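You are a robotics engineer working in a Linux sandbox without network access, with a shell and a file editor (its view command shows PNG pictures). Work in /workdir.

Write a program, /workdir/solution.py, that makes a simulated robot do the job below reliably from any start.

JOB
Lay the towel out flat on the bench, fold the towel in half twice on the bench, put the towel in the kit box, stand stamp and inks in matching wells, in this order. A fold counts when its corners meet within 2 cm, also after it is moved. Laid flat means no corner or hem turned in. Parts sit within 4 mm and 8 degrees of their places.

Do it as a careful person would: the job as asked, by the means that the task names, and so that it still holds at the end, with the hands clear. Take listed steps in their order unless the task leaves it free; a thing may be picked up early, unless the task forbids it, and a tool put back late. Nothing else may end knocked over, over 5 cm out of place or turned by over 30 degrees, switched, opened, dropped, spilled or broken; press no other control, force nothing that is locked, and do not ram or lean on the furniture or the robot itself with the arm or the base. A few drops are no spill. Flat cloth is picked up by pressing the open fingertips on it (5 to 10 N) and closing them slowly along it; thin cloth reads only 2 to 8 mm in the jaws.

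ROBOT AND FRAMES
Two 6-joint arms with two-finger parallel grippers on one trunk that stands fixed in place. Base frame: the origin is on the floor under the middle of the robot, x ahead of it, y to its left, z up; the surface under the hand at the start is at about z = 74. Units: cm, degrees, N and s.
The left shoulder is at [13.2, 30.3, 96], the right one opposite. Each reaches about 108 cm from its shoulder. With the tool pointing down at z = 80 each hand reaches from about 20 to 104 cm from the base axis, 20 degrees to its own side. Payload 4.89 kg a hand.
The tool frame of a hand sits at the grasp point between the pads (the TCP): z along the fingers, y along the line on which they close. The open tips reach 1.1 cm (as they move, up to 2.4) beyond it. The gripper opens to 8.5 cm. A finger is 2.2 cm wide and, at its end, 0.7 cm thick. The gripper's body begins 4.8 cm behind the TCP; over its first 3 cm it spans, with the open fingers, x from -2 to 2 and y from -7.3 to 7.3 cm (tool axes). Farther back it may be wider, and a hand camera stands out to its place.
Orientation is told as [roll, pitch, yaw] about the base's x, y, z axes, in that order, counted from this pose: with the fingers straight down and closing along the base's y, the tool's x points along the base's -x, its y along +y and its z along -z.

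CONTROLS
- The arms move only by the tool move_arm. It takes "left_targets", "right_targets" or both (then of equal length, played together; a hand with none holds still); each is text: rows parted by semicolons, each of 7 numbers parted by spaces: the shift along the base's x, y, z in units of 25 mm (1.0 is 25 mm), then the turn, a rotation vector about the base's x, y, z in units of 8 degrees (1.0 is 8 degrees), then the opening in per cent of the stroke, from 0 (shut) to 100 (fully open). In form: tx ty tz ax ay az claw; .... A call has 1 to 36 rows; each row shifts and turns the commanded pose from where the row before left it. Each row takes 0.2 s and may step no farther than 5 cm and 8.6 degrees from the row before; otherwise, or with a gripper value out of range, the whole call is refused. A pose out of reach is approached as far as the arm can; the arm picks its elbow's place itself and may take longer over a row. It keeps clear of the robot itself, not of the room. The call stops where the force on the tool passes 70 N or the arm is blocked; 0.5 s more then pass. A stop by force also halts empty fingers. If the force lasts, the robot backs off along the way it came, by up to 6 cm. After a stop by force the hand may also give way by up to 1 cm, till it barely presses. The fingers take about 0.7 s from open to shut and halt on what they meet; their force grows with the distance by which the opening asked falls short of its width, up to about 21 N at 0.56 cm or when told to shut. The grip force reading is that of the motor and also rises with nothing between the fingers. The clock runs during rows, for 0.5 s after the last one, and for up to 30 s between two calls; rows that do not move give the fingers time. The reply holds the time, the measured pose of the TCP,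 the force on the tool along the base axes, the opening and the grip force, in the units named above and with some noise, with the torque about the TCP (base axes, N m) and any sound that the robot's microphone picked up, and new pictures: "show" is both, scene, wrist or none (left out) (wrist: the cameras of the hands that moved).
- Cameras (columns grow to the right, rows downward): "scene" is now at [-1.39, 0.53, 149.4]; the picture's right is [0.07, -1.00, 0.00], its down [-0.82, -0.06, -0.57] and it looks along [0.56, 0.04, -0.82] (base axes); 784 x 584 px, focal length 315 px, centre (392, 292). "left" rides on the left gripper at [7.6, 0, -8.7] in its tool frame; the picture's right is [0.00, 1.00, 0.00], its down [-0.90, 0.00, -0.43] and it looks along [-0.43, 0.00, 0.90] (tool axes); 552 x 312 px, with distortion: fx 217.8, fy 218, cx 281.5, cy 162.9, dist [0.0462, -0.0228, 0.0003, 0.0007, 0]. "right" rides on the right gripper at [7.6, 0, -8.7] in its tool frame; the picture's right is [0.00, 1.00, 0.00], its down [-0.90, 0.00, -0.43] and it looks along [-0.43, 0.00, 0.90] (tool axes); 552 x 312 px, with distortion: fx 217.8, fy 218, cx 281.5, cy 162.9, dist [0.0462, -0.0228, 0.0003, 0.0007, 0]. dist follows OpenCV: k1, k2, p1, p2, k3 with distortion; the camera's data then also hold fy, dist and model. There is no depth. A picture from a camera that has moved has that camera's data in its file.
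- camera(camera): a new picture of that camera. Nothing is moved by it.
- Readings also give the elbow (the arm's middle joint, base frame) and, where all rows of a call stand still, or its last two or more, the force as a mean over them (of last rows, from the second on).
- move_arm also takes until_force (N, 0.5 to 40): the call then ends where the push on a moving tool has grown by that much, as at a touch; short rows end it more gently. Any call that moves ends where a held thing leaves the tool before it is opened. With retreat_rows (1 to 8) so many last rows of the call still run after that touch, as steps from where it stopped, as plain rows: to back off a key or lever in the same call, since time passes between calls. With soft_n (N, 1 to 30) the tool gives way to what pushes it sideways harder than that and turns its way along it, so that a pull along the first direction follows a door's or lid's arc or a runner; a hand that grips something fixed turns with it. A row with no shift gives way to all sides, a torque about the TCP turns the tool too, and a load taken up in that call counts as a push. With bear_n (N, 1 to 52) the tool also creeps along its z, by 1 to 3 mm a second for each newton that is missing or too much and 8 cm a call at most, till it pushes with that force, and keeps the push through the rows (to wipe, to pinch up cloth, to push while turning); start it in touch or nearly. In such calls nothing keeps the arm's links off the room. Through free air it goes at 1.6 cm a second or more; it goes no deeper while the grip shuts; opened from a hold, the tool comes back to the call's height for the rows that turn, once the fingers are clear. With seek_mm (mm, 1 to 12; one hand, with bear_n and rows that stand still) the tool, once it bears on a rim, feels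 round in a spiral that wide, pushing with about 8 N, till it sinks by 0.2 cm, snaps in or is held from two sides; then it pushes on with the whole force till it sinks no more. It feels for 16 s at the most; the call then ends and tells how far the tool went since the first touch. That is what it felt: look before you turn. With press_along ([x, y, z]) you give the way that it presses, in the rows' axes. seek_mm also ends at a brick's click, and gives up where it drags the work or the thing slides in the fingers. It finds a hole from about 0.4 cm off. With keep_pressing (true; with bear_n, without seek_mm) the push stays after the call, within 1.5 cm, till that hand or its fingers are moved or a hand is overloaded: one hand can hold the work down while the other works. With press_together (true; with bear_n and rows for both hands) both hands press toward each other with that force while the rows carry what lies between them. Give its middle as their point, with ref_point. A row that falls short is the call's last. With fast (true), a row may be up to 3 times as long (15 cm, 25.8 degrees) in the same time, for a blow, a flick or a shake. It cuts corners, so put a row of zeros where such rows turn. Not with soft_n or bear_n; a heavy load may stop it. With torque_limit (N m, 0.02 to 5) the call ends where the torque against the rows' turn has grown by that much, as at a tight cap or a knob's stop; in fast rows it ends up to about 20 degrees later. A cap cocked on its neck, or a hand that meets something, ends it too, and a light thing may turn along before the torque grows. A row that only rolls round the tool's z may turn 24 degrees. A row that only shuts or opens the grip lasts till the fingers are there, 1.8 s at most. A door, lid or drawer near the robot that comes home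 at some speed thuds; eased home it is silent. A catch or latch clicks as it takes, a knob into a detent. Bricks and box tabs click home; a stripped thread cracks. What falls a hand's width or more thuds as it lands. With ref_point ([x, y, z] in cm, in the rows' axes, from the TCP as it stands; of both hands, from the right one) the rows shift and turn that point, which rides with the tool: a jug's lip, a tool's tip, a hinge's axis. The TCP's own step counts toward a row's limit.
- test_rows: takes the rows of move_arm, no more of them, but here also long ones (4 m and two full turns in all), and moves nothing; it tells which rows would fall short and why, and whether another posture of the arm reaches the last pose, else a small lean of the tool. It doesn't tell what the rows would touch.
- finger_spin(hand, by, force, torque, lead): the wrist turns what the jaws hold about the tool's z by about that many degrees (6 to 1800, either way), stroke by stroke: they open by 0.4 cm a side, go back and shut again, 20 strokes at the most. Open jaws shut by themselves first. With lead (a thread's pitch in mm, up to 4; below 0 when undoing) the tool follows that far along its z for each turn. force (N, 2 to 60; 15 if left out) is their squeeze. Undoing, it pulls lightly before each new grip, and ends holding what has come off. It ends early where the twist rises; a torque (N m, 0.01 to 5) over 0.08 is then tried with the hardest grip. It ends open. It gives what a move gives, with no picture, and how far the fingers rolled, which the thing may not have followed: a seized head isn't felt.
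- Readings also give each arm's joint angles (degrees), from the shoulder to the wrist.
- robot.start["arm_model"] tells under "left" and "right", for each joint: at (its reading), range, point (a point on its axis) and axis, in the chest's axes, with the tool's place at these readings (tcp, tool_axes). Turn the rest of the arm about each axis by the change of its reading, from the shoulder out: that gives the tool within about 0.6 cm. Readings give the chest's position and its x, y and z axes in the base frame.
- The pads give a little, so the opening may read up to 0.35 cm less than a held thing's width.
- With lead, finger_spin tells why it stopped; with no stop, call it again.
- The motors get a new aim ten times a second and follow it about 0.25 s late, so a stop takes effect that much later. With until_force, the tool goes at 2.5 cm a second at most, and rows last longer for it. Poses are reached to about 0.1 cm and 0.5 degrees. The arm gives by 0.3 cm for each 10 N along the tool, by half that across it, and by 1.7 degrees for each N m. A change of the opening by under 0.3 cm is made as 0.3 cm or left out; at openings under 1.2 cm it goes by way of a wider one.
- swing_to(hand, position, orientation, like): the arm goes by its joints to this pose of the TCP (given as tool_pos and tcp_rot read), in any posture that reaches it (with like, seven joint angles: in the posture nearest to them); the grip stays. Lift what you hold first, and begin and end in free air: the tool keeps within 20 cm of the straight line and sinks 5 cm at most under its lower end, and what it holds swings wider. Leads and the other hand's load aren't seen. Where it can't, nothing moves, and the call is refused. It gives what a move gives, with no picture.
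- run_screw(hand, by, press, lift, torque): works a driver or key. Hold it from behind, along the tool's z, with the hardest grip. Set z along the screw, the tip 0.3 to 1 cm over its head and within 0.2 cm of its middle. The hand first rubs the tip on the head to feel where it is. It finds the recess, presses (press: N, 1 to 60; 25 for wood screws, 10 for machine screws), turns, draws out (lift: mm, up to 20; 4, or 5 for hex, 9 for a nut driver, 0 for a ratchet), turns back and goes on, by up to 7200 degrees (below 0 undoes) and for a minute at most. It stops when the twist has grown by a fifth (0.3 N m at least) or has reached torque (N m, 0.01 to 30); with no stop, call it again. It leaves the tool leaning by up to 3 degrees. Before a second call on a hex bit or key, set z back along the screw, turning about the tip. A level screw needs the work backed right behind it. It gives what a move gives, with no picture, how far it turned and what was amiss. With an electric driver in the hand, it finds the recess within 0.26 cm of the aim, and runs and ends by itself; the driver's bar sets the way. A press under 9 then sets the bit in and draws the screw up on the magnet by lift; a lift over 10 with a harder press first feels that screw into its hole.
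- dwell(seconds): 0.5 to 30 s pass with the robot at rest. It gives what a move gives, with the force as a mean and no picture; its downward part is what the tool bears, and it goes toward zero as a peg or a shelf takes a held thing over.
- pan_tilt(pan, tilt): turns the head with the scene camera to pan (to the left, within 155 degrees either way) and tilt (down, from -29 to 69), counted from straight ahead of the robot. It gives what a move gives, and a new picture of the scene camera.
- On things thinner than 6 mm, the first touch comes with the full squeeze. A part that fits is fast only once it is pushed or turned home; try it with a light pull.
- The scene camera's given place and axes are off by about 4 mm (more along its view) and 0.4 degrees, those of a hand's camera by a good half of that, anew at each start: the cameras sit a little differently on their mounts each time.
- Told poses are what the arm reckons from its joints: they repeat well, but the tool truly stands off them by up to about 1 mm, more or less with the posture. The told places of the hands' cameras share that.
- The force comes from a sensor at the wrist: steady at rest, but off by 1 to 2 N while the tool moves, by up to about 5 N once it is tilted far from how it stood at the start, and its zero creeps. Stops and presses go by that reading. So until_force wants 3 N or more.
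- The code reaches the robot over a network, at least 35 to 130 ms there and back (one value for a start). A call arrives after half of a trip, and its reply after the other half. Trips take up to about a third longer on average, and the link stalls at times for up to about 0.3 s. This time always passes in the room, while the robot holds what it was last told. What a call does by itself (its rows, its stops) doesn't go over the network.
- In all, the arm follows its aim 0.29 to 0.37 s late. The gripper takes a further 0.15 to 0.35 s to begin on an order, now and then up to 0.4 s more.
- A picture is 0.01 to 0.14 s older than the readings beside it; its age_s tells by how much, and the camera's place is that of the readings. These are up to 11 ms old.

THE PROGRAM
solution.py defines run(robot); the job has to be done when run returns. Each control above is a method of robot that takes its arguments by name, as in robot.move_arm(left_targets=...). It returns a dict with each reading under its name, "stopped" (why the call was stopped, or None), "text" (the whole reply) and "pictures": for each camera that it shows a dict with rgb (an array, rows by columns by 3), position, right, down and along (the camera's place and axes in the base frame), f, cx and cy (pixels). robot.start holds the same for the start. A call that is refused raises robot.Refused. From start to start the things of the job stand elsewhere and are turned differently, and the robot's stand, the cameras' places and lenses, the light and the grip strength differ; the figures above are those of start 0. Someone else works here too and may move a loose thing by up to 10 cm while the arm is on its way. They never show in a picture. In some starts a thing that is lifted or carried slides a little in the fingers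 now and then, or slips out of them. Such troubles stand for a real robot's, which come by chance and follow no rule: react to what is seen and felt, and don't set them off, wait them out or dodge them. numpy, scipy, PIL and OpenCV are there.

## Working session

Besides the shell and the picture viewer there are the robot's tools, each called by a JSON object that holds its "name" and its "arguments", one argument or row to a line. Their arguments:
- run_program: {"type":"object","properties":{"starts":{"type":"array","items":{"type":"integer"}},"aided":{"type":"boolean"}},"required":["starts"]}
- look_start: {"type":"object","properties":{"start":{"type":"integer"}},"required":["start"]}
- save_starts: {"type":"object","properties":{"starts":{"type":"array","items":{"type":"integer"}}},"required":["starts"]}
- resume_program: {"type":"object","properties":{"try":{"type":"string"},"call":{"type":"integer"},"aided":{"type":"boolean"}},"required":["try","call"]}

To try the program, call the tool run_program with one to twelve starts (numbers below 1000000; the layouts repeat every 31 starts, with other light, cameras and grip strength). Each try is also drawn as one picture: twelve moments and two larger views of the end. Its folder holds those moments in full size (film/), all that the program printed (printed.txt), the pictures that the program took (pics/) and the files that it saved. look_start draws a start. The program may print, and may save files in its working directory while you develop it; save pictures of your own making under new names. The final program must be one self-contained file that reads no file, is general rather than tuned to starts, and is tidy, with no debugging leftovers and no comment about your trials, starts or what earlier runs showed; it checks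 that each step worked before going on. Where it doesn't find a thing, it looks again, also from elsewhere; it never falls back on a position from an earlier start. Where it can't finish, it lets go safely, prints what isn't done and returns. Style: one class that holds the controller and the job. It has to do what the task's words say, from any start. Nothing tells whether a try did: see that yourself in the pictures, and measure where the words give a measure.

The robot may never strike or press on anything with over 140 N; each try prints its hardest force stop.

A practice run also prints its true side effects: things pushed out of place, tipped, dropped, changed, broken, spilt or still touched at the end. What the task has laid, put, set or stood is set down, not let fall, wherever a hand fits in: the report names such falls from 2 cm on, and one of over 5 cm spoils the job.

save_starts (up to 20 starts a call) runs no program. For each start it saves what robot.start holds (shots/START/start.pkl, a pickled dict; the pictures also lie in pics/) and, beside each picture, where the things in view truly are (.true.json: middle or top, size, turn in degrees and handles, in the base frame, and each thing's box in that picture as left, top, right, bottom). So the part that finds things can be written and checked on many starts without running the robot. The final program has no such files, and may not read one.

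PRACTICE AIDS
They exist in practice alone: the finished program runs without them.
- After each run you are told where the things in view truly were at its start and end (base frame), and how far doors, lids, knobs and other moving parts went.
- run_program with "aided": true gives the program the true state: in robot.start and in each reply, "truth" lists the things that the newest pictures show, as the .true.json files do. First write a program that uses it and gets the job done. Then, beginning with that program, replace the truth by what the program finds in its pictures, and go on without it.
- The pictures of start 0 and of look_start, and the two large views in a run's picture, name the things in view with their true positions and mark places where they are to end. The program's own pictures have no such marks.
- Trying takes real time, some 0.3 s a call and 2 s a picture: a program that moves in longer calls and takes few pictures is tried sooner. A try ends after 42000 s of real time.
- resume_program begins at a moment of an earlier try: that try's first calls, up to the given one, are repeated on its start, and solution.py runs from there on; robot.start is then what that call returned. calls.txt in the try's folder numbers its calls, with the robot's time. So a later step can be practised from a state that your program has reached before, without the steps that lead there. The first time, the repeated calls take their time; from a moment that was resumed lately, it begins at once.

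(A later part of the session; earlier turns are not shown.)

```bash
cd /workdir; cat src/50_towel_hold.py
```

```text
    # ------------------------------------------------------------------ handling cloth

    def plan_grips(self, tips, bite=BITES[0], held=None):
        """The best way to pinch a tip with each of these hands, beside those `held`; or None."""
        options = {hand: list(self.grips_on(hand, tip, bite)) for hand, tip in tips.items()}
        options.update({hand: [grip] for hand, grip in (held or {}).items()})
        return self.cheapest(options, bite + 0.8)

    def grips_on(self, hand, tip, bite):
        """The ways to pinch a tip that leave the wrist free to turn it as far as planned.

        One finger stands on the cloth and the other sweeps the tip toward it.
        """
        now, hem = self.pose(hand)[3], tip.hem
        for swing in (0, 15, -15, 30, -30, 42, -42):
            out = self.toward(self.heading(tip.out) + swing)
            across, turns, slant = self.leftward(out), np.zeros(2), 0.0
            if hem:
                slant = np.clip(np.degrees(np.arcsin(SIDE[hand] * out @ hem.left)), 0, 60)
                turns += hem.turn + self.wrap(self.heading(hem.out) - self.heading(out))
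                turns[1] += hem.way * SIDE[hand] * slant
            inset = 2.2 * np.sin(np.radians(swing)) * min(abs(swing) / 45, 1)
            middle = tip.point + inset * across - (bite - 0.8) / 2 * out
            for pose in self.stances(hand, middle, out, 2.0, bite + 0.8):
                twist = abs(self.posture(hand, pose).twist + turns).max()
                if twist < WRIST_RANGE:
                    cost = (abs(swing) / 30 + (np.hypot(*pose[4:6]) / 30) ** 2 + twist / 600
                            + abs(pose[3] - now) / 900)
                    yield SimpleNamespace(pose=pose, out=out, bite=bite, cost=cost, tip=tip, slant=slant,
                                          hung_yaw=pose[3] + turns[0], last_yaw=pose[3] + turns[1])

    def was_laid(self, tip):
        return any(self.gap(tip.point, place) < 6.5 for place in self.laid)

    def stances(self, hand, middle, out, roll, opening, ways=(1,)):
        """The poses that set both fingertips on the bench round a point, one further `out`.

        They lean across the jaws, away from the arm's base (way 1) or toward it (way -1).
        """
        feet = middle + np.outer((-1, 0, 1), (opening / 2 + 0.4) * out)
        if self.footing(feet) < 1.7:
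            return
        outward = self.leftward(out)
        outward *= np.sign(outward @ (middle - self.arms[hand].base[:2]))
        for yaw, way in product(self.heading(out) + np.array([-90, 90]), ways):
            lean, across = 0 if way > 0 else 7, way * outward
            while lean < MAX_LEAN:
                heel = min(lean / 12, 1.0) * across
                pose = self.at(middle + heel, BENCH_Z, yaw, lean * across - roll * out)
                easy = self.comfortable(hand, self.shifted(pose, z=BENCH_Z + 2))
                if easy and self.headroom(pose, opening) > 0.5:
                    yield self.unwound(hand, pose)
                lean += 7 if easy or way < 0 or not lean else 2

    def close_up(self, grips):
        """For each hand, a closer look at the tip that it is about to pinch."""
        poses = {hand: self.viewpoint(hand, grip.tip.point - grip.tip.out, 22, [grip.pose[3]])
                 for hand, grip in grips.items()}
        self.travel(poses, over=BENCH_Z + 8, opening=STROKE)
        return {hand: self.same_tip(self.silhouette([self.picture(hand)], grip.tip.point, 13, 0.07),
                                    grip.tip) for hand, grip in grips.items()}

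    def same_tip(self, shape, tip, within=4.0):
        """A tip seen before, moved to where a closer view shows it."""
        tips = [other for other in (self.tips_of(shape) if shape else [])
                if self.gap(other.point, tip.point) < within and other.out @ tip.out > 0.2]
        if not tips:
            raise RuntimeError("the towel is not where it was")
        same = min(tips, key=lambda other: other.blunt + self.gap(other.point, tip.point) / 3)
        return self.changed(tip, point=same.point, out=tip.out if same.out @ tip.out > 0.85 else same.out)

    def pinch(self, grips, thickness=0.0):
        """Press the open fingertips on the cloth and shut them, the inner one staying in place."""
        self.touch_down({hand: grip.pose for hand, grip in grips.items()},
                        {hand: grip.bite + 0.8 for hand, grip in grips.items()})
        force, rows = (10, 10) if thickness else (8, 7)
        self.stroke({hand: grip.out for hand, grip in grips.items()}, 0.0, force, (4, rows, 3),
                    thickness)
        self.lift(grips, 1.5, step=1.0)

    def touch_down(self, poses, openings):
        """Bring the hands over these poses and lower each until its fingertips rest there."""
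        self.opening.update(openings)
        self.travel({hand: self.shifted(pose, z=BENCH_Z + 2.8) for hand, pose in poses.items()},
                    over=BENCH_Z + 9)
        for hand, pose in poses.items():
            self.move({hand: [self.shifted(pose, z=BENCH_Z - 1.2)]}, step=0.4, ease=1, until_force=3.5)

    def stroke(self, ways, opening, force, timing, thickness=0.0):
        """Bear on the cloth and move the jaws, one finger staying put and one going its way.

        `timing` counts the rows before, during and after the jaws' motion.
        """
        before, during, after = timing
        rows = {}
        for hand, way in ways.items():
            widths = np.linspace(self.opening[hand], opening, during + 1)
            widths = np.pad(widths, (before, after), "edge")
            shifts = widths / 2 - 0.005 * (-1) ** np.arange(len(widths))
            sinking = self.shortening(np.maximum(widths, widths[0]))
            changes = np.column_stack([np.outer(shifts, way), -sinking, 0 * widths,
                                       -np.outer(self.roll_over(thickness, widths), way)])
            rows[hand] = self.rows_along(hand, self.pose(hand) + changes - changes[0])
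            rows[hand][:, 6] = 100 * widths[1:] / STROKE
            self.opening[hand] = opening
        self.send(rows, bear_n=force)

    @staticmethod
    def roll_over(step, opening):
        """The roll that sets the outer fingertip lower than the inner one by this step."""
        return np.minimum(np.degrees(step / (opening + 0.7)), 16 * abs(step))

    @staticmethod
    def shortening(opening):
        """How far the fingertips draw back as the jaws open."""
        return 1.3 * (np.maximum(opening, 0) / STROKE) ** 2.5

    def lift(self, hands, by, **options):
        return self.move({hand: [self.raised(self.pose(hand), by)] for hand in hands}, **options)

    def holding(self):
        return [hand for hand in HANDS if self.opening[hand] == 0 and self.width(hand) > 0.06]

    def carry(self, paths, **options):
        """A move with cloth in the hands, which must still be there afterwards."""
        self.go(paths, **options)
        if set(paths) - set(self.holding()):
            raise RuntimeError("the towel slipped from a hand")

    def laying_pose(self, hand, point, z, yaw, out):
        """A pose for setting an edge down with the fingers sloping along the cloth."""
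        other = OTHER[hand]
        beside = self.parked(other)
        if other in self.holding():
            beside = self.shifted(self.risen(other, z), point - self.pose(hand)[:2], z)
        for slope in (35, 28, 20, 10, 0):
            pose = self.leaned(hand, self.at(point, z, yaw, -slope * out))
            if (not self.posture(hand, pose).cramped
                    and not self.overhang(hand, self.shifted(pose, 2.5 * out))
                    and self.room_between({hand: pose, other: beside}) > ARM_GAP
                    and min(self.headroom(self.shifted(pose, by), 1.6) for by in (0, 2 * out)) > 0.7):
                break
        return pose

    def release(self, outs, draw=3.5):
        """Open the hands and draw them out from under the cloth."""
        self.set_jaws(outs, 1.6)
        poses = {hand: self.pose(hand) for hand in outs}
        self.move({hand: [self.shifted(pose, (draw - 1) * outs[hand], pose[2] + 0.5),
                          self.shifted(pose, draw * outs[hand], pose[2] + 3),
                          self.at(pose[:2] + draw * outs[hand], BENCH_Z + 8, pose[3])]
                   for hand, pose in poses.items()}, step=2.5)
        self.shake_off(outs)

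    def release_corners(self, hem):
        """Let go of two laid corners; one whose tip is doubled under is left standing."""
        outs = {hand: self.toward(self.pose(hand)[3] + 90) for hand in HANDS}
        outs = {hand: hem.way * np.sign(out @ self.site.ahead) * out for hand, out in outs.items()}
        self.laid = [self.pose(hand)[:2] + 2 * outs[hand] for hand in HANDS]
        tucked = [hand for hand in HANDS if self.width(hand) > DOUBLED and hem.way == hem.side]
        if tucked:
            self.move({hand: [self.at(self.pose(hand)[:2] + 0.7 * outs[hand], BENCH_Z + 0.5,
                                      self.pose(hand)[3])] for hand in tucked})
        self.release({hand: out * (hand not in tucked) for hand, out in outs.items()})

    def shake_off(self, hands):
        """Open wide before rising, so that no cloth stays draped on a finger."""
        self.set_jaws(hands, STROKE)
        self.lift(hands, 5)

    def put_down(self):
        """Lower whatever cloth is held onto a free part of the bench and take the hands away."""
        hands = self.holding()
        if len(hands) == 2 and self.pose("right")[2] > BENCH_Z + 20:
            self.set_jaws([hands.pop()], STROKE)
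        paths = {hand: [self.shifted(self.pose(hand), z=BENCH_Z + 3)] for hand in hands}
        if len(hands) == 1 and self.pose(hands[0])[2] > BENCH_Z + 20:
            pose, points = self.pose(hands[0]), self.bench.grid.points[..., :2]
            cost = np.linalg.norm(points - pose[:2], axis=2)
            cost += 9 * np.maximum(14 - np.minimum(self.bench.clear, self.bench.inside), 0)
            for hand in {"left", *hands}:
                cost += 9 * np.maximum(np.linalg.norm(points - self.arms[hand].base[:2], axis=2) - 90, 0)
            above = self.at(points.reshape(-1, 2)[cost.argmin()], BENCH_Z + 50, pose[3])
            paths = {hands[0]: [above, self.shifted(above, z=BENCH_Z + 4)]}
            self.towel_near = above[:2]
            self.make_way(hands[0], paths[hands[0]])
        if hands:
            self.move(paths, step=3.0, ease=6)
        self.set_jaws(HANDS, 3.0)
        self.move({hand: [self.risen(hand, BENCH_Z + 8)] for hand in HANDS})
        self.shake_off(HANDS)

    # ------------------------------------------------------------------ laying the towel flat

    def lay_flat(self):
        """Work on the towel until its outline is the whole rectangle, and give that outline.

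        What is folded on top is scooped outward; what is tucked under comes on top when the
        towel is turned over.
        """
        areas, tolerance = [], 1.1
        for _ in range(30):
            try:
                shape = self.find_towel()
                if self.lies_open(shape):
                    shape, flat = self.smooth_out(shape, tolerance)
                    if flat:
                        return shape
                    tolerance = min(tolerance + 0.1, 1.4)
                areas.append(shape.area)
                stuck = len(areas) > 4 and max(areas[-4:]) < 1.03 * max(areas[:-4])
                grips = None if stuck and shape.area < 0.9 * TOWEL_AREA else self.best_pair(shape)
                if grips:
                    self.spread(grips)
                else:
                    areas = []
                    self.draw_out(shape)
            except RuntimeError:
                self.put_down()
        raise RuntimeError("the towel would not lie flat")

    def lies_open(self, shape):
        sides, corners = self.misfit(shape, TOWEL_SHORT, TOWEL_LONG)
        return sides < 2.3 and corners < 4.2

    def draw_out(self, shape):
        """Take the likeliest corner in the left hand and trail the towel out from it."""
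        def cost(grip):
            return (grip.tip.angle / 30 + 0.3 * grip.cost + 2 * self.misses_at(grip.tip)
                    - self.gap(grip.tip.point, shape.centre) / 8)

        grips = [grip for tip in self.tips_of(shape) if self.clearance(tip.point) > 1.5
                 for grip in self.grips_on("left", tip, BITES[0])]
        if grips:
            self.take({"left": min(grips, key=cost)}, (3.4, 4.2, 5.4))
            self.trail()
        else:
            self.fetch(shape)

    def fetch(self, shape):
        """Take the towel by its middle and set it down where its corners can be got at."""
        grips = [SimpleNamespace(hand=hand, pose=pose, out=out, bite=6.0)
                 for hand in HANDS for out in self.toward(np.arange(0, 180, 30)).T
                 for pose in self.stances(hand, shape.centre, out, 0.0, 6.8)]
        grip = min(grips, key=lambda grip: np.hypot(*grip.pose[4:6]) + abs(grip.pose[3]) / 30, default=None)
        if grip is None:
            raise RuntimeError("the towel is out of reach")
        self.pinch({grip.hand: grip})
        self.lift([grip.hand], 45, step=3.0)
        self.put_down()

    def misses_at(self, tip):
        return sum(self.gap(tip.point, point) < 3 for point in self.misses)

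    def take(self, grips, bites=BITES):
        """Look closely and pinch, again where a hand gets no firm hold.  Gives the grips made."""
        held = {}
        for bite in bites:
            self.misses += [grip.tip.point for hand, grip in grips.items() if hand not in held]
            tips = self.close_up({hand: grip for hand, grip in grips.items() if hand not in held})
            grips = self.plan_grips(tips, bite, held)
            if grips is None:
                break
            self.pinch({hand: grips[hand] for hand in tips})
            held = {hand: grip for hand, grip in grips.items() if self.width(hand) > FIRM}
            if len(held) == len(grips):
                self.misses = []
                return grips
            self.release({hand: grip.out for hand, grip in grips.items() if hand not in held})
        raise RuntimeError("a corner could not be pinched")

    def trail(self):
        """Let the towel hang from the left hand, then lay it in a line toward the right one."""
        def merit(line):
            spans = {hand: np.linalg.norm(line - arm.base[:2], axis=1)
                     for hand, arm in self.arms.items()}
            room = np.minimum(self.clearance(line), self.on_bench(line) + 1) - TRAIL_WIDTHS
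            return 0.25 * self.gap(line[0], line[-1]) + min(
                2, room.min(), 90 - spans["left"][0], 95 - spans["left"][-1], 95 - spans["right"][-1])

        heads = [self.on_site(ahead, left) for ahead in (-9, -4, 1, 6) for left in (-29, -25, -21)]
        ways = [length * self.toward(self.site.angle + turn)
                for turn in (90, 80, 100, 70, 110, 60, 50) for length in (57, 52, 46)]
        tail, *_, head = max((np.linspace(head + way, head, len(TRAIL_WIDTHS))
                              for way in ways for head in heads), key=merit)
        start = self.pose("left")
        yaw = start[3] + np.clip(self.wrap(self.heading(head - tail) + 90 - start[3], 180), -60, 60)
        yaw = np.clip(yaw, -130, 110)
        high = BENCH_Z + TOWEL_DIAGONAL + 8
        rise = [self.shifted(start, z=high), self.at(tail, high, yaw), self.at(tail, high - 8, yaw)]
        self.make_way("left", rise + [self.at(head, BENCH_Z + 1.5, yaw)])
        self.carry({"left": rise}, step=4.0, ease=6)
        self.carry({"left": [self.at(head, BENCH_Z + 1.5, yaw)]}, step=3.0, ease=5)
        self.release({"left": self.unit(head - tail)})
        self.towel_near, self.laid = self.site.centre, [head]

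    def plan_pair(self, tips, way):
        """Grips on the two ends of what may be a hem, to lay it near or far; or None."""
        left = self.unit(tips["left"].point - tips["right"].point)
        ahead = -self.leftward(left)
        side = FAR if (tips["left"].out + tips["right"].out) @ ahead > 0 else NEAR
        hem = SimpleNamespace(left=left, out=side * ahead, side=side, way=way,
                              turn=self.wrap(self.heading(self.site.left) - self.heading(left)))
        return self.plan_grips({hand: self.changed(tip, hem=hem) for hand, tip in tips.items()})

    def doubt(self, shape, first, second):
        """How unlikely two tips are to be the ends of a long hem or, less useful, of a diagonal."""
        span, share = self.gap(first.point, second.point), shape.area / TOWEL_AREA
        beside = (shape.outline - first.point) @ self.leftward(self.unit(second.point - first.point))
        as_hem = (max(TOWEL_LONG - 4 - span, 3 * (span - TOWEL_LONG - 0.5), 0) / 4
                  + max(min(beside.max(), -beside.min()) - 3, 0) / (16 if share > 0.5 else 6)
                  + 1.6 * (0.7 - self.runs_with_weave(shape, first.point, second.point))
                  + 2 * (share < 0.33))
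        as_diagonal = 1.7 + 2 * (share > 0.5) + max(TOWEL_DIAGONAL - 7 - span, 0) / 4
        return min(as_hem, as_diagonal) + sum(0.8 * tip.blunt + 0.2 * self.misses_at(tip)
                                              for tip in (first, second))

    def best_pair(self, shape):
        """Grips on the two most promising tips, and rather not on those that were just laid."""
        options, wide_open = [], shape.area > 0.65 * TOWEL_AREA
        for ends in combinations([tip for tip in self.tips_of(shape) if tip.angle < 147], 2):
            first, second = (tip.point for tip in ends)
            if (self.gap(first, second) > TOWEL_SHORT + 3
                    or wide_open and abs((first - second) @ self.site.left) > TOWEL_SHORT - 2):
                nearness = (shape.centre - (first + second) / 2) @ self.site.ahead
                doubt = self.doubt(shape, *ends) + wide_open * nearness / 20
                doubt += 1.5 * all(map(self.was_laid, ends))
                options.append((doubt, ends))
        best, least = None, 4.5
        for doubt, ends in sorted(options, key=lambda option: option[0]):
            for left, right in permutations(ends):
                if doubt > least or self.unit(left.point - right.point) @ self.site.left < -0.2:
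                    continue
                grips = self.plan_pair({"left": left, "right": right}, NEAR)
                if grips:
                    cost = doubt + 0.1 * sum(grip.cost for grip in grips.values())
                    if cost < least:
                        best, least = grips, cost
        return best

    def tauten(self, most, shares):
        """Draw the hands apart until the cloth pulls.  Gives the span at which it is just taut."""
        across = (self.pose("left") - self.pose("right"))[:2]
        extra = most * self.unit(across) - across
        self.move({hand: [self.shifted(self.pose(hand), SIDE[hand] * share * extra)]
                   for hand, share in shares.items()},
                  step=0.4 * max(shares.values()) ** 1.5, ease=1, until_force=3)
        return self.gap(*map(self.pose, HANDS)) - 1.2

    def spread(self, grips):
        """Hang the towel from two corners, pull it taut, and lay it on the site."""
        grips = self.take(grips)
        hem, starts = grips["left"].tip.hem, {hand: self.pose(hand) for hand in HANDS}
        span = self.gap(*starts.values()) - 1.5

        def abreast(ahead, z, span, aside=0.0):
            return {hand: self.at(self.on_site(ahead, aside + SIDE[hand] * span / 2), BENCH_Z + z,
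                                  grips[hand].hung_yaw) for hand in HANDS}

        hung = abreast(0, TOWEL_SHORT + 4, span, min(span - TOWEL_LONG + 5, 0) / 2)
        self.carry({hand: self.arc(starts[hand], hung[hand], ((0.2, 20), (1, TOWEL_SHORT + 4)))
                    for hand in HANDS}, step=3.5, ease=6)
        span = self.tauten(TOWEL_DIAGONAL, {"left": 1.0, "right": 0.0})
        if self.holding() == ["left"] or (span < TOWEL_SHORT and len(self.holding()) == 2):
            self.set_jaws(["right"], STROKE)
            self.trail()
            return
        drop = TOWEL_SHORT - 2.2 if span < TOWEL_LONG else TOWEL_AREA / TOWEL_DIAGONAL
        hung = abreast(PAD_SHORT + 6.5, drop + 4.3, span - 0.8)
        self.carry({hand: [hung[hand]] for hand in HANDS}, step=3.0, ease=5)
        sweep = [abreast(PAD_SHORT + ahead, drop + z, span - 0.4) for ahead, z in SWEEP]
        self.play({hand: [np.append(poses[hand][:3], self.pose(hand)[3:]) for poses in sweep]
                   for hand in HANDS}, [1] * len(SWEEP), fast=True)
        paths = {}
        for hand, grip in grips.items():
            places = [self.on_site(PAD_SHORT - drop, SIDE[hand] * half)
                      for half in np.arange(span / 2, 12, -0.5)]
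            out = -self.toward(self.site.angle - SIDE[hand] * grip.slant)
            place = next((place for place in places if self.elbow_room(place + 3 * out) > 2.6), places[-1])
            last = self.laying_pose(hand, place, BENCH_Z + 1.0, grip.last_yaw, out)
            paths[hand] = self.arc(self.pose(hand), last, ((0.89, 3.0), (1, 1.0)))
        self.carry(paths, step=2.5, ease=3)
        self.release_corners(hem)
        self.towel_near = self.site.centre
```

```bash
cd /workdir; cat src/55_smooth.py src/60_fold.py; cat dev/x.py
```

```text
    # ------------------------------------------------------------------ smoothing

    def smooth_out(self, shape, tolerance):
        """Sweep out turned edges while that helps.  Gives the outline, and whether it is flat."""
        if not self.well_placed(shape) and self.slide(shape):
            shape = self.find_towel()
        totals = [np.inf, np.inf]
        while True:
            shape = self.scan(shape)
            if not self.lies_open(shape):
                return shape, False
            flaws = [flaw for flaw in self.flaws_of(shape) if flaw.size > 0.9]
            flat = all(flaw.size < tolerance for flaw in flaws)
            totals.append(sum(flaw.size for flaw in flaws))
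            if not flaws or totals[-1] > 0.8 * totals[-2 if flat else -3]:
                return shape, flat
            self.iron(flaws)

    def well_placed(self, shape):
        """Whether an open towel lies clear on the bench, with room for the hands at its corners."""
        room = min(self.clearance(shape.outline).min(), self.on_bench(shape.outline).min() - 1)
        return self.gap(shape.centre, self.site.centre) < 1.5 or (
            room > 1.0 and all(self.plan_pair(pair, -side) for side, pair in self.corners_of(shape).items()))

    def flaws_of(self, shape):
        """Where an open towel's corners and sides should end, which way, and how much they lack."""
        box = self.box_round(shape)
        lacks = np.maximum(np.tile([TOWEL_SHORT, TOWEL_LONG], 2) - box.sides - 0.6, 0)
        for i, (corner, size) in enumerate(zip(box.corners, box.missing)):
            along = self.unit(box.corners[i - 3] - corner)
            out = -self.leftward(along)
            crease = shape.outline[np.linalg.norm(shape.outline - corner, axis=1) < 1.1 * size + 0.1]
            yield SimpleNamespace(point=corner, size=size,
                                  out=self.unit(corner - crease.mean(axis=0) + 0.3 * (out - along)))
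            way, notch = ((shape.outline - corner) @ np.column_stack([along, -out])).T
            lack = np.interp(way, [0, box.sides[i]], [lacks[i - 1], lacks[i - 3]])
            ends = np.linspace(5, box.sides[i] - 5, 3 + i % 2)
            for first, last in zip(ends, ends[1:]):
                own = (way > first) & (way < last) & (notch < 12)
                worst = np.argmax(np.where(own, notch - 0.05 * abs(way - (first + last) / 2), -np.inf))
                yield SimpleNamespace(point=corner + way[worst] * along + lack[worst] * out, out=out,
                                      size=0.85 * (notch[worst] + lack[worst]))

    def pressings(self, hand, points):
        """The ways for the shut fingertips to go from point to point on the bench without turning."""
        now, heading = self.pose(hand)[3], self.heading(points[1] - points[0])
        lean = 1.05 * max((self.leaned(hand, self.at(point, BENCH_Z + 2, 0.0))[4:6] for point in points),
                          key=np.linalg.norm)
        for turn in (-90, 90, 0, 180):
            pose = self.unwound(hand, self.at(points[0], BENCH_Z, heading + turn, lean))
            pose[2] += abs(self.turn_of(pose).as_matrix()[2, :2]) @ FINGERTIP_HALVES
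            last = self.shifted(pose, points[1] - points[0])
            if all(self.comfortable(hand, end, 0.4) and self.headroom(end, 0.0) > 0.6
                   for end in (pose, last)):
                yield SimpleNamespace(pose=pose, last=last,
                                      cost=(turn % 180 == 0) + abs(pose[3] - now) / 300)

    def iron(self, flaws):
        """Share flaws out between the hands, and work on two at a time where there is room."""
        queues = {hand: [] for hand in HANDS}
        for flaw in flaws:
            leftish = (flaw.point - self.site.centre) @ self.site.left > 0
            for hand in HANDS if leftish else HANDS[::-1]:
                stands = list(self.ironing_stands(hand, flaw))
                if stands:
                    queues[hand].append(stands)
                    break
        while any(queues.values()):
            options = {hand: queue[0] for hand, queue in queues.items() if queue}
            stands = self.cheapest(options, STROKE) or self.cheapest(dict([options.popitem()]), STROKE)
            self.iron_at(stands)
            for hand in stands:
                queues[hand].pop(0)

    def ironing_stands(self, hand, flaw):
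        """The poses in which a hand's wide open fingers straddle a turned edge."""
        crease, behind = flaw.point - flaw.size * flaw.out, max(3.7 - flaw.size, flaw.size - 1.2)
        for swing in (0, 20, -20, 38, -38):
            out = self.toward(self.heading(flaw.out) + swing)
            for pose in self.stances(hand, crease - behind * out, out, 0.0, 6.0):
                cost = abs(swing) + np.hypot(*pose[4:6]) + abs(pose[3] - self.pose(hand)[3]) / 30
                yield SimpleNamespace(pose=pose, out=out, cost=cost, flaw=flaw)

    def iron_at(self, stands):
        """Pin the cloth with one finger, and sweep it outward with the other."""
        roll = self.roll_over(-HOVER, 1.2)
        self.touch_down({hand: stand.pose - [*3.0 * stand.out, 0, 0, *roll * stand.out]
                         for hand, stand in stands.items()}, dict.fromkeys(stands, 1.2))
        self.stroke({hand: stand.out for hand, stand in stands.items()}, 7.2, 5, (1, 8, 4), -HOVER)
        self.lift(stands, 7, step=1.5, opening=STROKE)

    def slide(self, shape):
        """Press on both ends of the open towel and slide it onto the site.  False if it can't."""
        corners = self.box_round(shape).corners
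        middle, left = corners.mean(axis=0), self.unit([1, 1, -1, -1] @ corners)
        leading = np.sign((self.site.centre - middle) @ self.site.ahead)
        for lead, half in product((9 * leading, 0, -9 * leading), (18, 13)):
            places = {hand: [middle - lead * self.leftward(left) + SIDE[hand] * half * left,
                             self.on_site(lead, SIDE[hand] * half)] for hand in HANDS}
            stands = self.cheapest({hand: list(self.pressings(hand, places[hand])) for hand in HANDS}, 0.0)
            if stands:
                self.travel({hand: self.raised(stand.pose, 0.9) for hand, stand in stands.items()},
                            over=BENCH_Z + 8, opening=0.0)
                self.play({hand: self.pose(hand) + np.outer([0, 1, 1], stand.last - stand.pose)
                           for hand, stand in stands.items()}, [4, 13, 1], bear_n=4, press_along=[0, 0, -1])
                self.lift(HANDS, 7)
                self.laid = [self.on_site(*np.array([-self.leftward(left), left]) @ (place - middle))
                             for place in self.laid]
                self.towel_near = self.site.centre
                return True
        return False

    # ------------------------------------------------------------------ folding

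    def inspect(self, long, short, tolerance):
        """The outline of the folded towel, which has to be a clean rectangle of this size."""
        shape = self.find_towel(20 + 0.68 * long)
        if min(max(self.misfit(shape, *size)) for size in permutations((long, short))) > tolerance:
            raise RuntimeError("the towel's corners don't meet")
        return shape

    def fold_lengthwise(self, shape):
        """Draw the towel nearer by its near hem, and lay that hem, taut, on the far one."""
        corners = self.corners_of(shape)
        grips, goals = self.plan_pair(corners[NEAR], FAR), corners[FAR]
        if grips is None:
            raise RuntimeError("the towel's corners are out of reach")
        grips = self.take(grips)
        self.carry({hand: [self.shifted(self.pose(hand), 2 * goal.ahead, BENCH_Z + 5.5)]
                    for hand, goal in goals.items()}, step=2.0)
        span = self.tauten(TOWEL_LONG + 0.5, dict.fromkeys(HANDS, 0.5))
        curled = max(HANDS, key=self.width)
        askew = -SIDE[curled] * max(span - TOWEL_LONG + 2 * INSET, 0) / 2

        def follow(profile):
            left = self.unit(goals["left"].point - goals["right"].point)
            ahead, paths = -self.leftward(left), {}
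            for hand, grip in grips.items():
                inset = INSET - 0.6 * (hand == curled)
                place = ((goals["left"].point + goals["right"].point) / 2 - inset * ahead
                         + (askew + SIDE[hand] * span / 2) * left)
                out = self.toward(self.heading(ahead) + SIDE[hand] * FOLD_SLANT)
                yaw = grip.last_yaw + self.wrap(self.heading(out) + 90 - grip.last_yaw, 180)
                last = self.laying_pose(hand, place, BENCH_Z + 1.2, yaw, out)
                paths[hand] = [self.at(place - (1 - share) * (TOWEL_SHORT - 2 * INSET) * ahead, BENCH_Z + height,
                                       yaw if share > 0.6 else yaw + (1 - share) * (grip.pose[3] - yaw),
                                       last[4:6] * (share > 0.6)) for share, height in profile]
            self.carry(paths, step=2.0)

        hem = np.linspace(*(corner.point for corner in corners[NEAR].values()), 12)
        drag = 15 + np.clip(min(shape.centre[0] - 78, self.elbow_room(hem).min() - 1), 0, 7)
        for goal in goals.values():
            goal.point = goal.point - drag * self.site.ahead
        for profile in (FOLD_RISE + FOLD_TOP, FOLD_TOP):
            follow(profile)
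            for hand, goal in goals.items():
                goal.point = self.sight(goal, [self.picture(hand)])
        follow(FOLD_FALL)
        doubled = [goal for hand, goal in goals.items() if self.width(hand) > DOUBLED]
        self.release_corners(grips["left"].tip.hem)
        self.towel_near = np.mean([goal.point - PAD_SHORT / 2 * goal.ahead for goal in goals.values()], axis=0)
        self.iron(doubled)

    def sight(self, corner, pictures):
        """Where the two edges of a corner meet, now that the towel has been drawn along."""
        shape = self.silhouette(pictures, corner.point, 13, 0.07)
        tip, axes = self.same_tip(shape, corner, 7.0).point, np.array([corner.aside, corner.ahead])
        local = (shape.outline[~shape.cut] - tip) @ axes.T
        for axis, (beyond, along) in zip(axes, (local.T, local.T[::-1])):
            edge = beyond[(abs(beyond) < 2.2) & (abs(along + 4.5) < 2.2)]
            tip = tip + np.median(np.append(edge, 0.0)) * axis
        return tip

    def end_hold(self, corners, out, bite, layers, later):
        """Grips on an end of the folded towel, each hand by one of its corners; or None.

        The wrists stay free for the place and the turn that come `later`.
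        """
        left, options = self.unit(corners["left"] - corners["right"]), {}
        roll, (place, turn) = self.roll_over(layers * LAYER, bite + 0.8), later
        for hand, corner in corners.items():
            middle, base = corner - SIDE[hand] * INSET * left - (bite - 0.8) / 2 * out, self.arms[hand].base[:2]
            turns = np.array([0, turn + self.heading(middle - base) - self.heading(place - base)])
            options[hand] = [SimpleNamespace(pose=pose, out=out, bite=bite, cost=(np.hypot(*pose[4:6]) / 20) ** 2,
                                             shut=pose + [*-(bite + 0.8) / 2 * out, 0, 0, *roll * out])
                             for pose in self.stances(hand, middle, out, roll, bite + 0.8, (1, -1))
                             if abs(self.posture(hand, pose).twist + turns).max() < WRIST_RANGE - 18]
        grips = self.cheapest(options, bite + 0.8)
        return grips and SimpleNamespace(grips=grips, out=out, bite=bite, turn=turn, layers=layers,
                                         middle=sum(corners.values()) / 2 - bite * out,
                                         cost=sum(grip.cost for grip in grips.values()))

    def side_by_side(self, hold, point, z, turn=0.0, lean=0.0):
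        """Options that put a held end's middle at a point, leaning as nearly as wished; or None."""
        spin, options = np.array([self.toward(turn), self.toward(turn + 90)]), {}
        for hand, grip in hold.grips.items():
            wish = self.at(point + (grip.shut[:2] - hold.middle) @ spin, z, grip.shut[3] + turn,
                           grip.shut[4:6] @ spin + lean)
            options[hand] = list(self.leanings(hand, self.leaned(hand, wish) if z > BENCH_Z + 10 else wish))
        return self.cheapest(options, 2.0)

    def leanings(self, hand, wish):
        """The ways to hold the fingertips where they are wished, clear of bench and trunk."""
        for by in product(range(-40, 41, 8), repeat=2):
            pose = wish + [0, 0, 0, 0, *by]
            if np.hypot(*pose[4:6]) < 54 + pose[2] - BENCH_Z and self.comfortable(hand, pose, 0.7):
                joints = self.posture(hand, pose)
                if joints.corner[2] > BENCH_Z + 14 and joints.knuckle[0] > 27 and self.headroom(pose, 2.0) > 0.6:
                    yield SimpleNamespace(pose=pose, cost=(np.hypot(*by) / 20) ** 2)

    def pair_poses(self, *placing):
        chosen = self.side_by_side(*placing)
        if chosen is None:
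            raise RuntimeError("the hands have no room beside each other")
        return {hand: option.pose for hand, option in chosen.items()}

    def take_end(self, hold):
        """Pinch an end.  If a hand hasn't got all its layers, let go again and give False."""
        self.pinch(hold.grips, hold.layers * LAYER)
        if min(map(self.width, HANDS)) > self.least[hold.layers]:
            return True
        self.release_end([*(hold.bite + 0.5) * hold.out, 0.0])
        return False

    def release_end(self, back):
        """Open both hands, draw them back off the cloth, and part them."""
        self.set_jaws(HANDS, max(map(self.width, HANDS)) + 1.2)
        poses = {hand: self.pose(hand) + [*back, 0, 0, 0] for hand in HANDS}
        self.move({hand: [pose, self.shifted(pose, z=BENCH_Z + 9), self.shifted(pose, (0, 14 * SIDE[hand]), BENCH_Z + 12)]
                   for hand, pose in poses.items()}, step=2.0)

    def crosswise_plans(self, shape, bite):
        """The ways to take either end of the strip, draw it along, and lay it on the other end."""
        corners = self.corners_of(shape)
        for end, side in product(HANDS, (FAR, NEAR)):
            moving, lying = ({"left": corners[side][own].point, "right": corners[-side][own].point}
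                             for own in (end, OTHER[end]))
            lifted, goal = corners[FAR][end], corners[FAR][OTHER[end]]
            out = self.unit(lifted.point - goal.point)
            hold = self.end_hold(moving, out, bite, 2, (shape.centre, 0.0))
            for drag in range(0, 37, 6) if hold else ():
                drawn = {hand: point + drag * out for hand, point in lying.items()}
                if self.elbow_room(np.linspace(*drawn.values(), 5) + PAD_LONG * out).min() < 2.0:
                    break
                offset = hold.middle + 2 * bite * out - lifted.point
                again = self.boxing_hold(drawn.values(), -out, bite)
                laid = again and self.side_by_side(hold, goal.point + drag * out + offset, BENCH_Z + 2, 0, 44 * out)
                if laid:
                    cost = hold.cost + again.cost + sum(option.cost for option in laid.values()) + drag / 15
                    yield SimpleNamespace(hold=hold, offset=offset, cost=cost,
                                          goal=self.changed(goal, point=goal.point + drag * out))

    def fold_crosswise(self, tolerance):
        """Fold the strip end over end.  Gives the way from the new crease to the open end."""
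        for bite in self.bites2:
            shape = self.scan(self.inspect(TOWEL_LONG, PAD_SHORT, tolerance))
            plan = min(self.crosswise_plans(shape, bite), key=lambda plan: plan.cost, default=None)
            if plan and self.take_end(plan.hold):
                self.turn_over(plan.hold, plan.goal, plan.offset)
                return -plan.hold.out
        raise RuntimeError("the end of the folded towel could not be pinched")

    def turn_over(self, hold, goal, offset):
        """Lift the strip's end, see where the other end has got to, and lay the one on the other."""
        way = TOWEL_LONG - 2 * hold.bite
        scale = way / (TOWEL_SHORT - 2 * INSET)

        def follow(profile):
            stops = [self.pair_poses(hold, goal.point + offset + (1 - share) * way * hold.out,
                                     BENCH_Z + max(scale * height, 2.0), 0,
                                     np.interp(share, (0.6, 0.9), (0, 44)) * hold.out)
                     for share, height in profile]
            self.carry({hand: [stop[hand] for stop in stops] for hand in HANDS}, step=2.0)

        for profile in (FOLD_RISE[1:] + FOLD_TOP, FOLD_TOP):
            follow(profile)
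            goal.point = self.sight(goal, list(map(self.picture, HANDS)))
        follow(FOLD_FALL)
        self.release_end([*-(hold.bite + 0.5) * hold.out, 0.3])
        self.towel_near = goal.point + offset + (PAD_LONG / 2 - hold.bite) * hold.out

    # ------------------------------------------------------------------ into the box

    def boxing_hold(self, corners, out, bite):
        """The best hold on the open end of the twice folded towel; or None."""
        across = self.heading(self.box.across * np.sign(self.box.across[1]))
        holds = [self.end_hold({"left": left, "right": right}, out, bite, 4,
                               (self.box.bay, self.wrap(across - self.heading(left - right))))
                 for left, right in permutations(corners)]
        return min(filter(None, holds), key=lambda hold: hold.cost, default=None)

    def box_towel(self, way, tolerance):
        """Lay the folded towel in the bay by its open end, so that its corners can't shift."""
        for bite in self.bites4:
            self.find_box()
            self.mark_obstacles()
            corners = sorted(self.box_round(self.inspect(PAD_LONG, PAD_SHORT, tolerance)).corners, key=way.dot)
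            hold = self.boxing_hold(corners[2:], self.unit(np.dot([-1, -1, 1, 1], corners)), bite)
            if hold and self.take_end(hold):
                self.lower_into_bay(hold)
                self.find_box()
                shape = self.inspect(PAD_LONG, PAD_SHORT, tolerance + 1.5)
                if self.depth_in_bay(shape.outline).min() < -1.0:
                    raise RuntimeError("the towel hangs over the wall of the box")
                return
        raise RuntimeError("the folded towel could not be picked up")

    def lower_into_bay(self, hold):
        """Carry the hanging towel to one end of the bay, and lay it down toward the other."""
        way = self.box.along * np.copysign(1, self.box.along[0] * (50 - self.box.bay[0]))
        drop = PAD_LONG - hold.bite
        entry, goal = self.box.bay - 14.0 * way, self.box.bay + (12.4 - hold.bite) * way
        stops = [self.pair_poses(hold, hold.middle + share * (entry - hold.middle), BENCH_Z + drop + 8,
                                 share * hold.turn) for share in np.linspace(0, 1, 5)]
        self.carry({hand: [stop[hand] for stop in stops] for hand in HANDS}, step=2.5, ease=4)
        stops = [self.pair_poses(hold, entry + share * (goal - entry), TRAY_Z + 1.7 + height * drop, hold.turn,
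                                 -36 * share * way) for share, height in BAY_FALL]
        self.carry({hand: [stop[hand] for stop in stops] for hand in HANDS}, step=1.5, ease=3)
        self.release_end([*0.6 * hold.bite * way, 0.8 * hold.bite])
        self.towel_near = self.box.bay

@guarded
def run(j):
    j.survey(); log('>> @site',j.site.centre,j.site.angle); k0=int(j.box.centre[0]/5+j.box.centre[1]/5); j.least={2:.2,4:.25}
    for k in range(5):
        j.phase=''; shape=j.lay_flat(); j.bites2,j.bites4=(((3.0,4.0,4.6),(3.4,4.4)),((3.8,4.6),(4.2,5.0)),((4.6,4.0),(5.0,5.6)))[(k+k0)%3]; log('>> FLAT',j.n,round(j.state['time']),'bites',j.bites2[0],j.bites4[0])
        try:
            j.phase='f1'; j.fold_lengthwise(shape)
            j.phase='f2'; h=j.fold_crosswise(3.5)
            j.phase='bx'; j.box_towel(h,4); log('>> BOXED',j.n,round(j.state['time']))
        except RuntimeError as e:
            log('>> ERR',j.n,str(e)[:100]); j.phase=''; j.put_down()
        j.laid=[]; j.phase=''
        try:
            shape=j.find_towel()
            if shape.area<.6*TOWEL_AREA: j.fetch(shape)
        except RuntimeError: j.put_down()
class Late(Exception): pass
_ft=Dev.find_towel
def _limited(self,*a):
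    if self.state['time']>(1050 if self.phase else 800): raise Late()
    return _ft(self,*a)
Dev.find_towel=_limited
Dev.limit=1100
Dev.smooth_out=lambda j,s,t:KitJob.smooth_out(j,s,t if j.state['time']<330 else 2.4)
def _carry(j,paths,**k):
    KitJob.carry(j,paths,**k)
    if j.phase=='bx': j.picture('scene'); gaps(j,'bx.mv')
Dev.carry=_carry
```

```bash
cd /workdir; rm -f tmp/a.png; cat dev/seq.py | head -50; python dev/seq.py 045_start3 045_start4 045_start7; python -c "
from PIL import Image; print(Image.open('/workdir/tmp/a.png').size)"
```

```text
# seq.py RUN first last : sheet of top views with the action that followed
import sys,glob,re,cv2,numpy as np
T=[]
for spec in sys.argv[1:]:
    run,a,b=(spec.split(':')+['0','9999'])[:3] if spec.count(':')==0 else spec.split(':')
    acts={}; n=None
    for l in open(f'runs/{run}/log.txt'):
        w=l.split()
        if l.startswith('>> SEEN'): n=int(w[2]); acts[n]=[]
        elif n and l.startswith('>> pinch'):
            acts[n].append(' '.join(f'{h}{x} d{np.linalg.norm(np.array(v.split(),float)):.0f}' for h,x,v in re.findall(r'([lr]) w ([\d.]+) c\d \[([^\]]*)\]',l)))
        elif n and l.startswith('>>') and w[1] not in('GAP','BOX','w','CORN','scan','SCOOP','spread'): acts[n].append(' '.join(x for x in w[1:] if x not in('done','at') and not x.isdigit())[:36])
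    for n in acts:
        if int(a)<=n<=int(b):
            im=cv2.resize(cv2.imread(f'runs/{run}/v{n:03d}.png')[20:-20],(250,222),interpolation=cv2.INTER_AREA)
            for i,s in enumerate([f'{run[9:]}/{n}']+acts[n][:4]): cv2.putText(im,s,(2,11+12*i),0,.4,(0,0,0) if i else (0,0,255))
            T.append(im)
c=7; T+=[T[0]*0]*(-len(T)%c); cv2.imwrite('tmp/a.png',np.vstack([np.hstack(T[i:i+c]) for i in range(0,len(T),c)]))
(1750, 1332)
```

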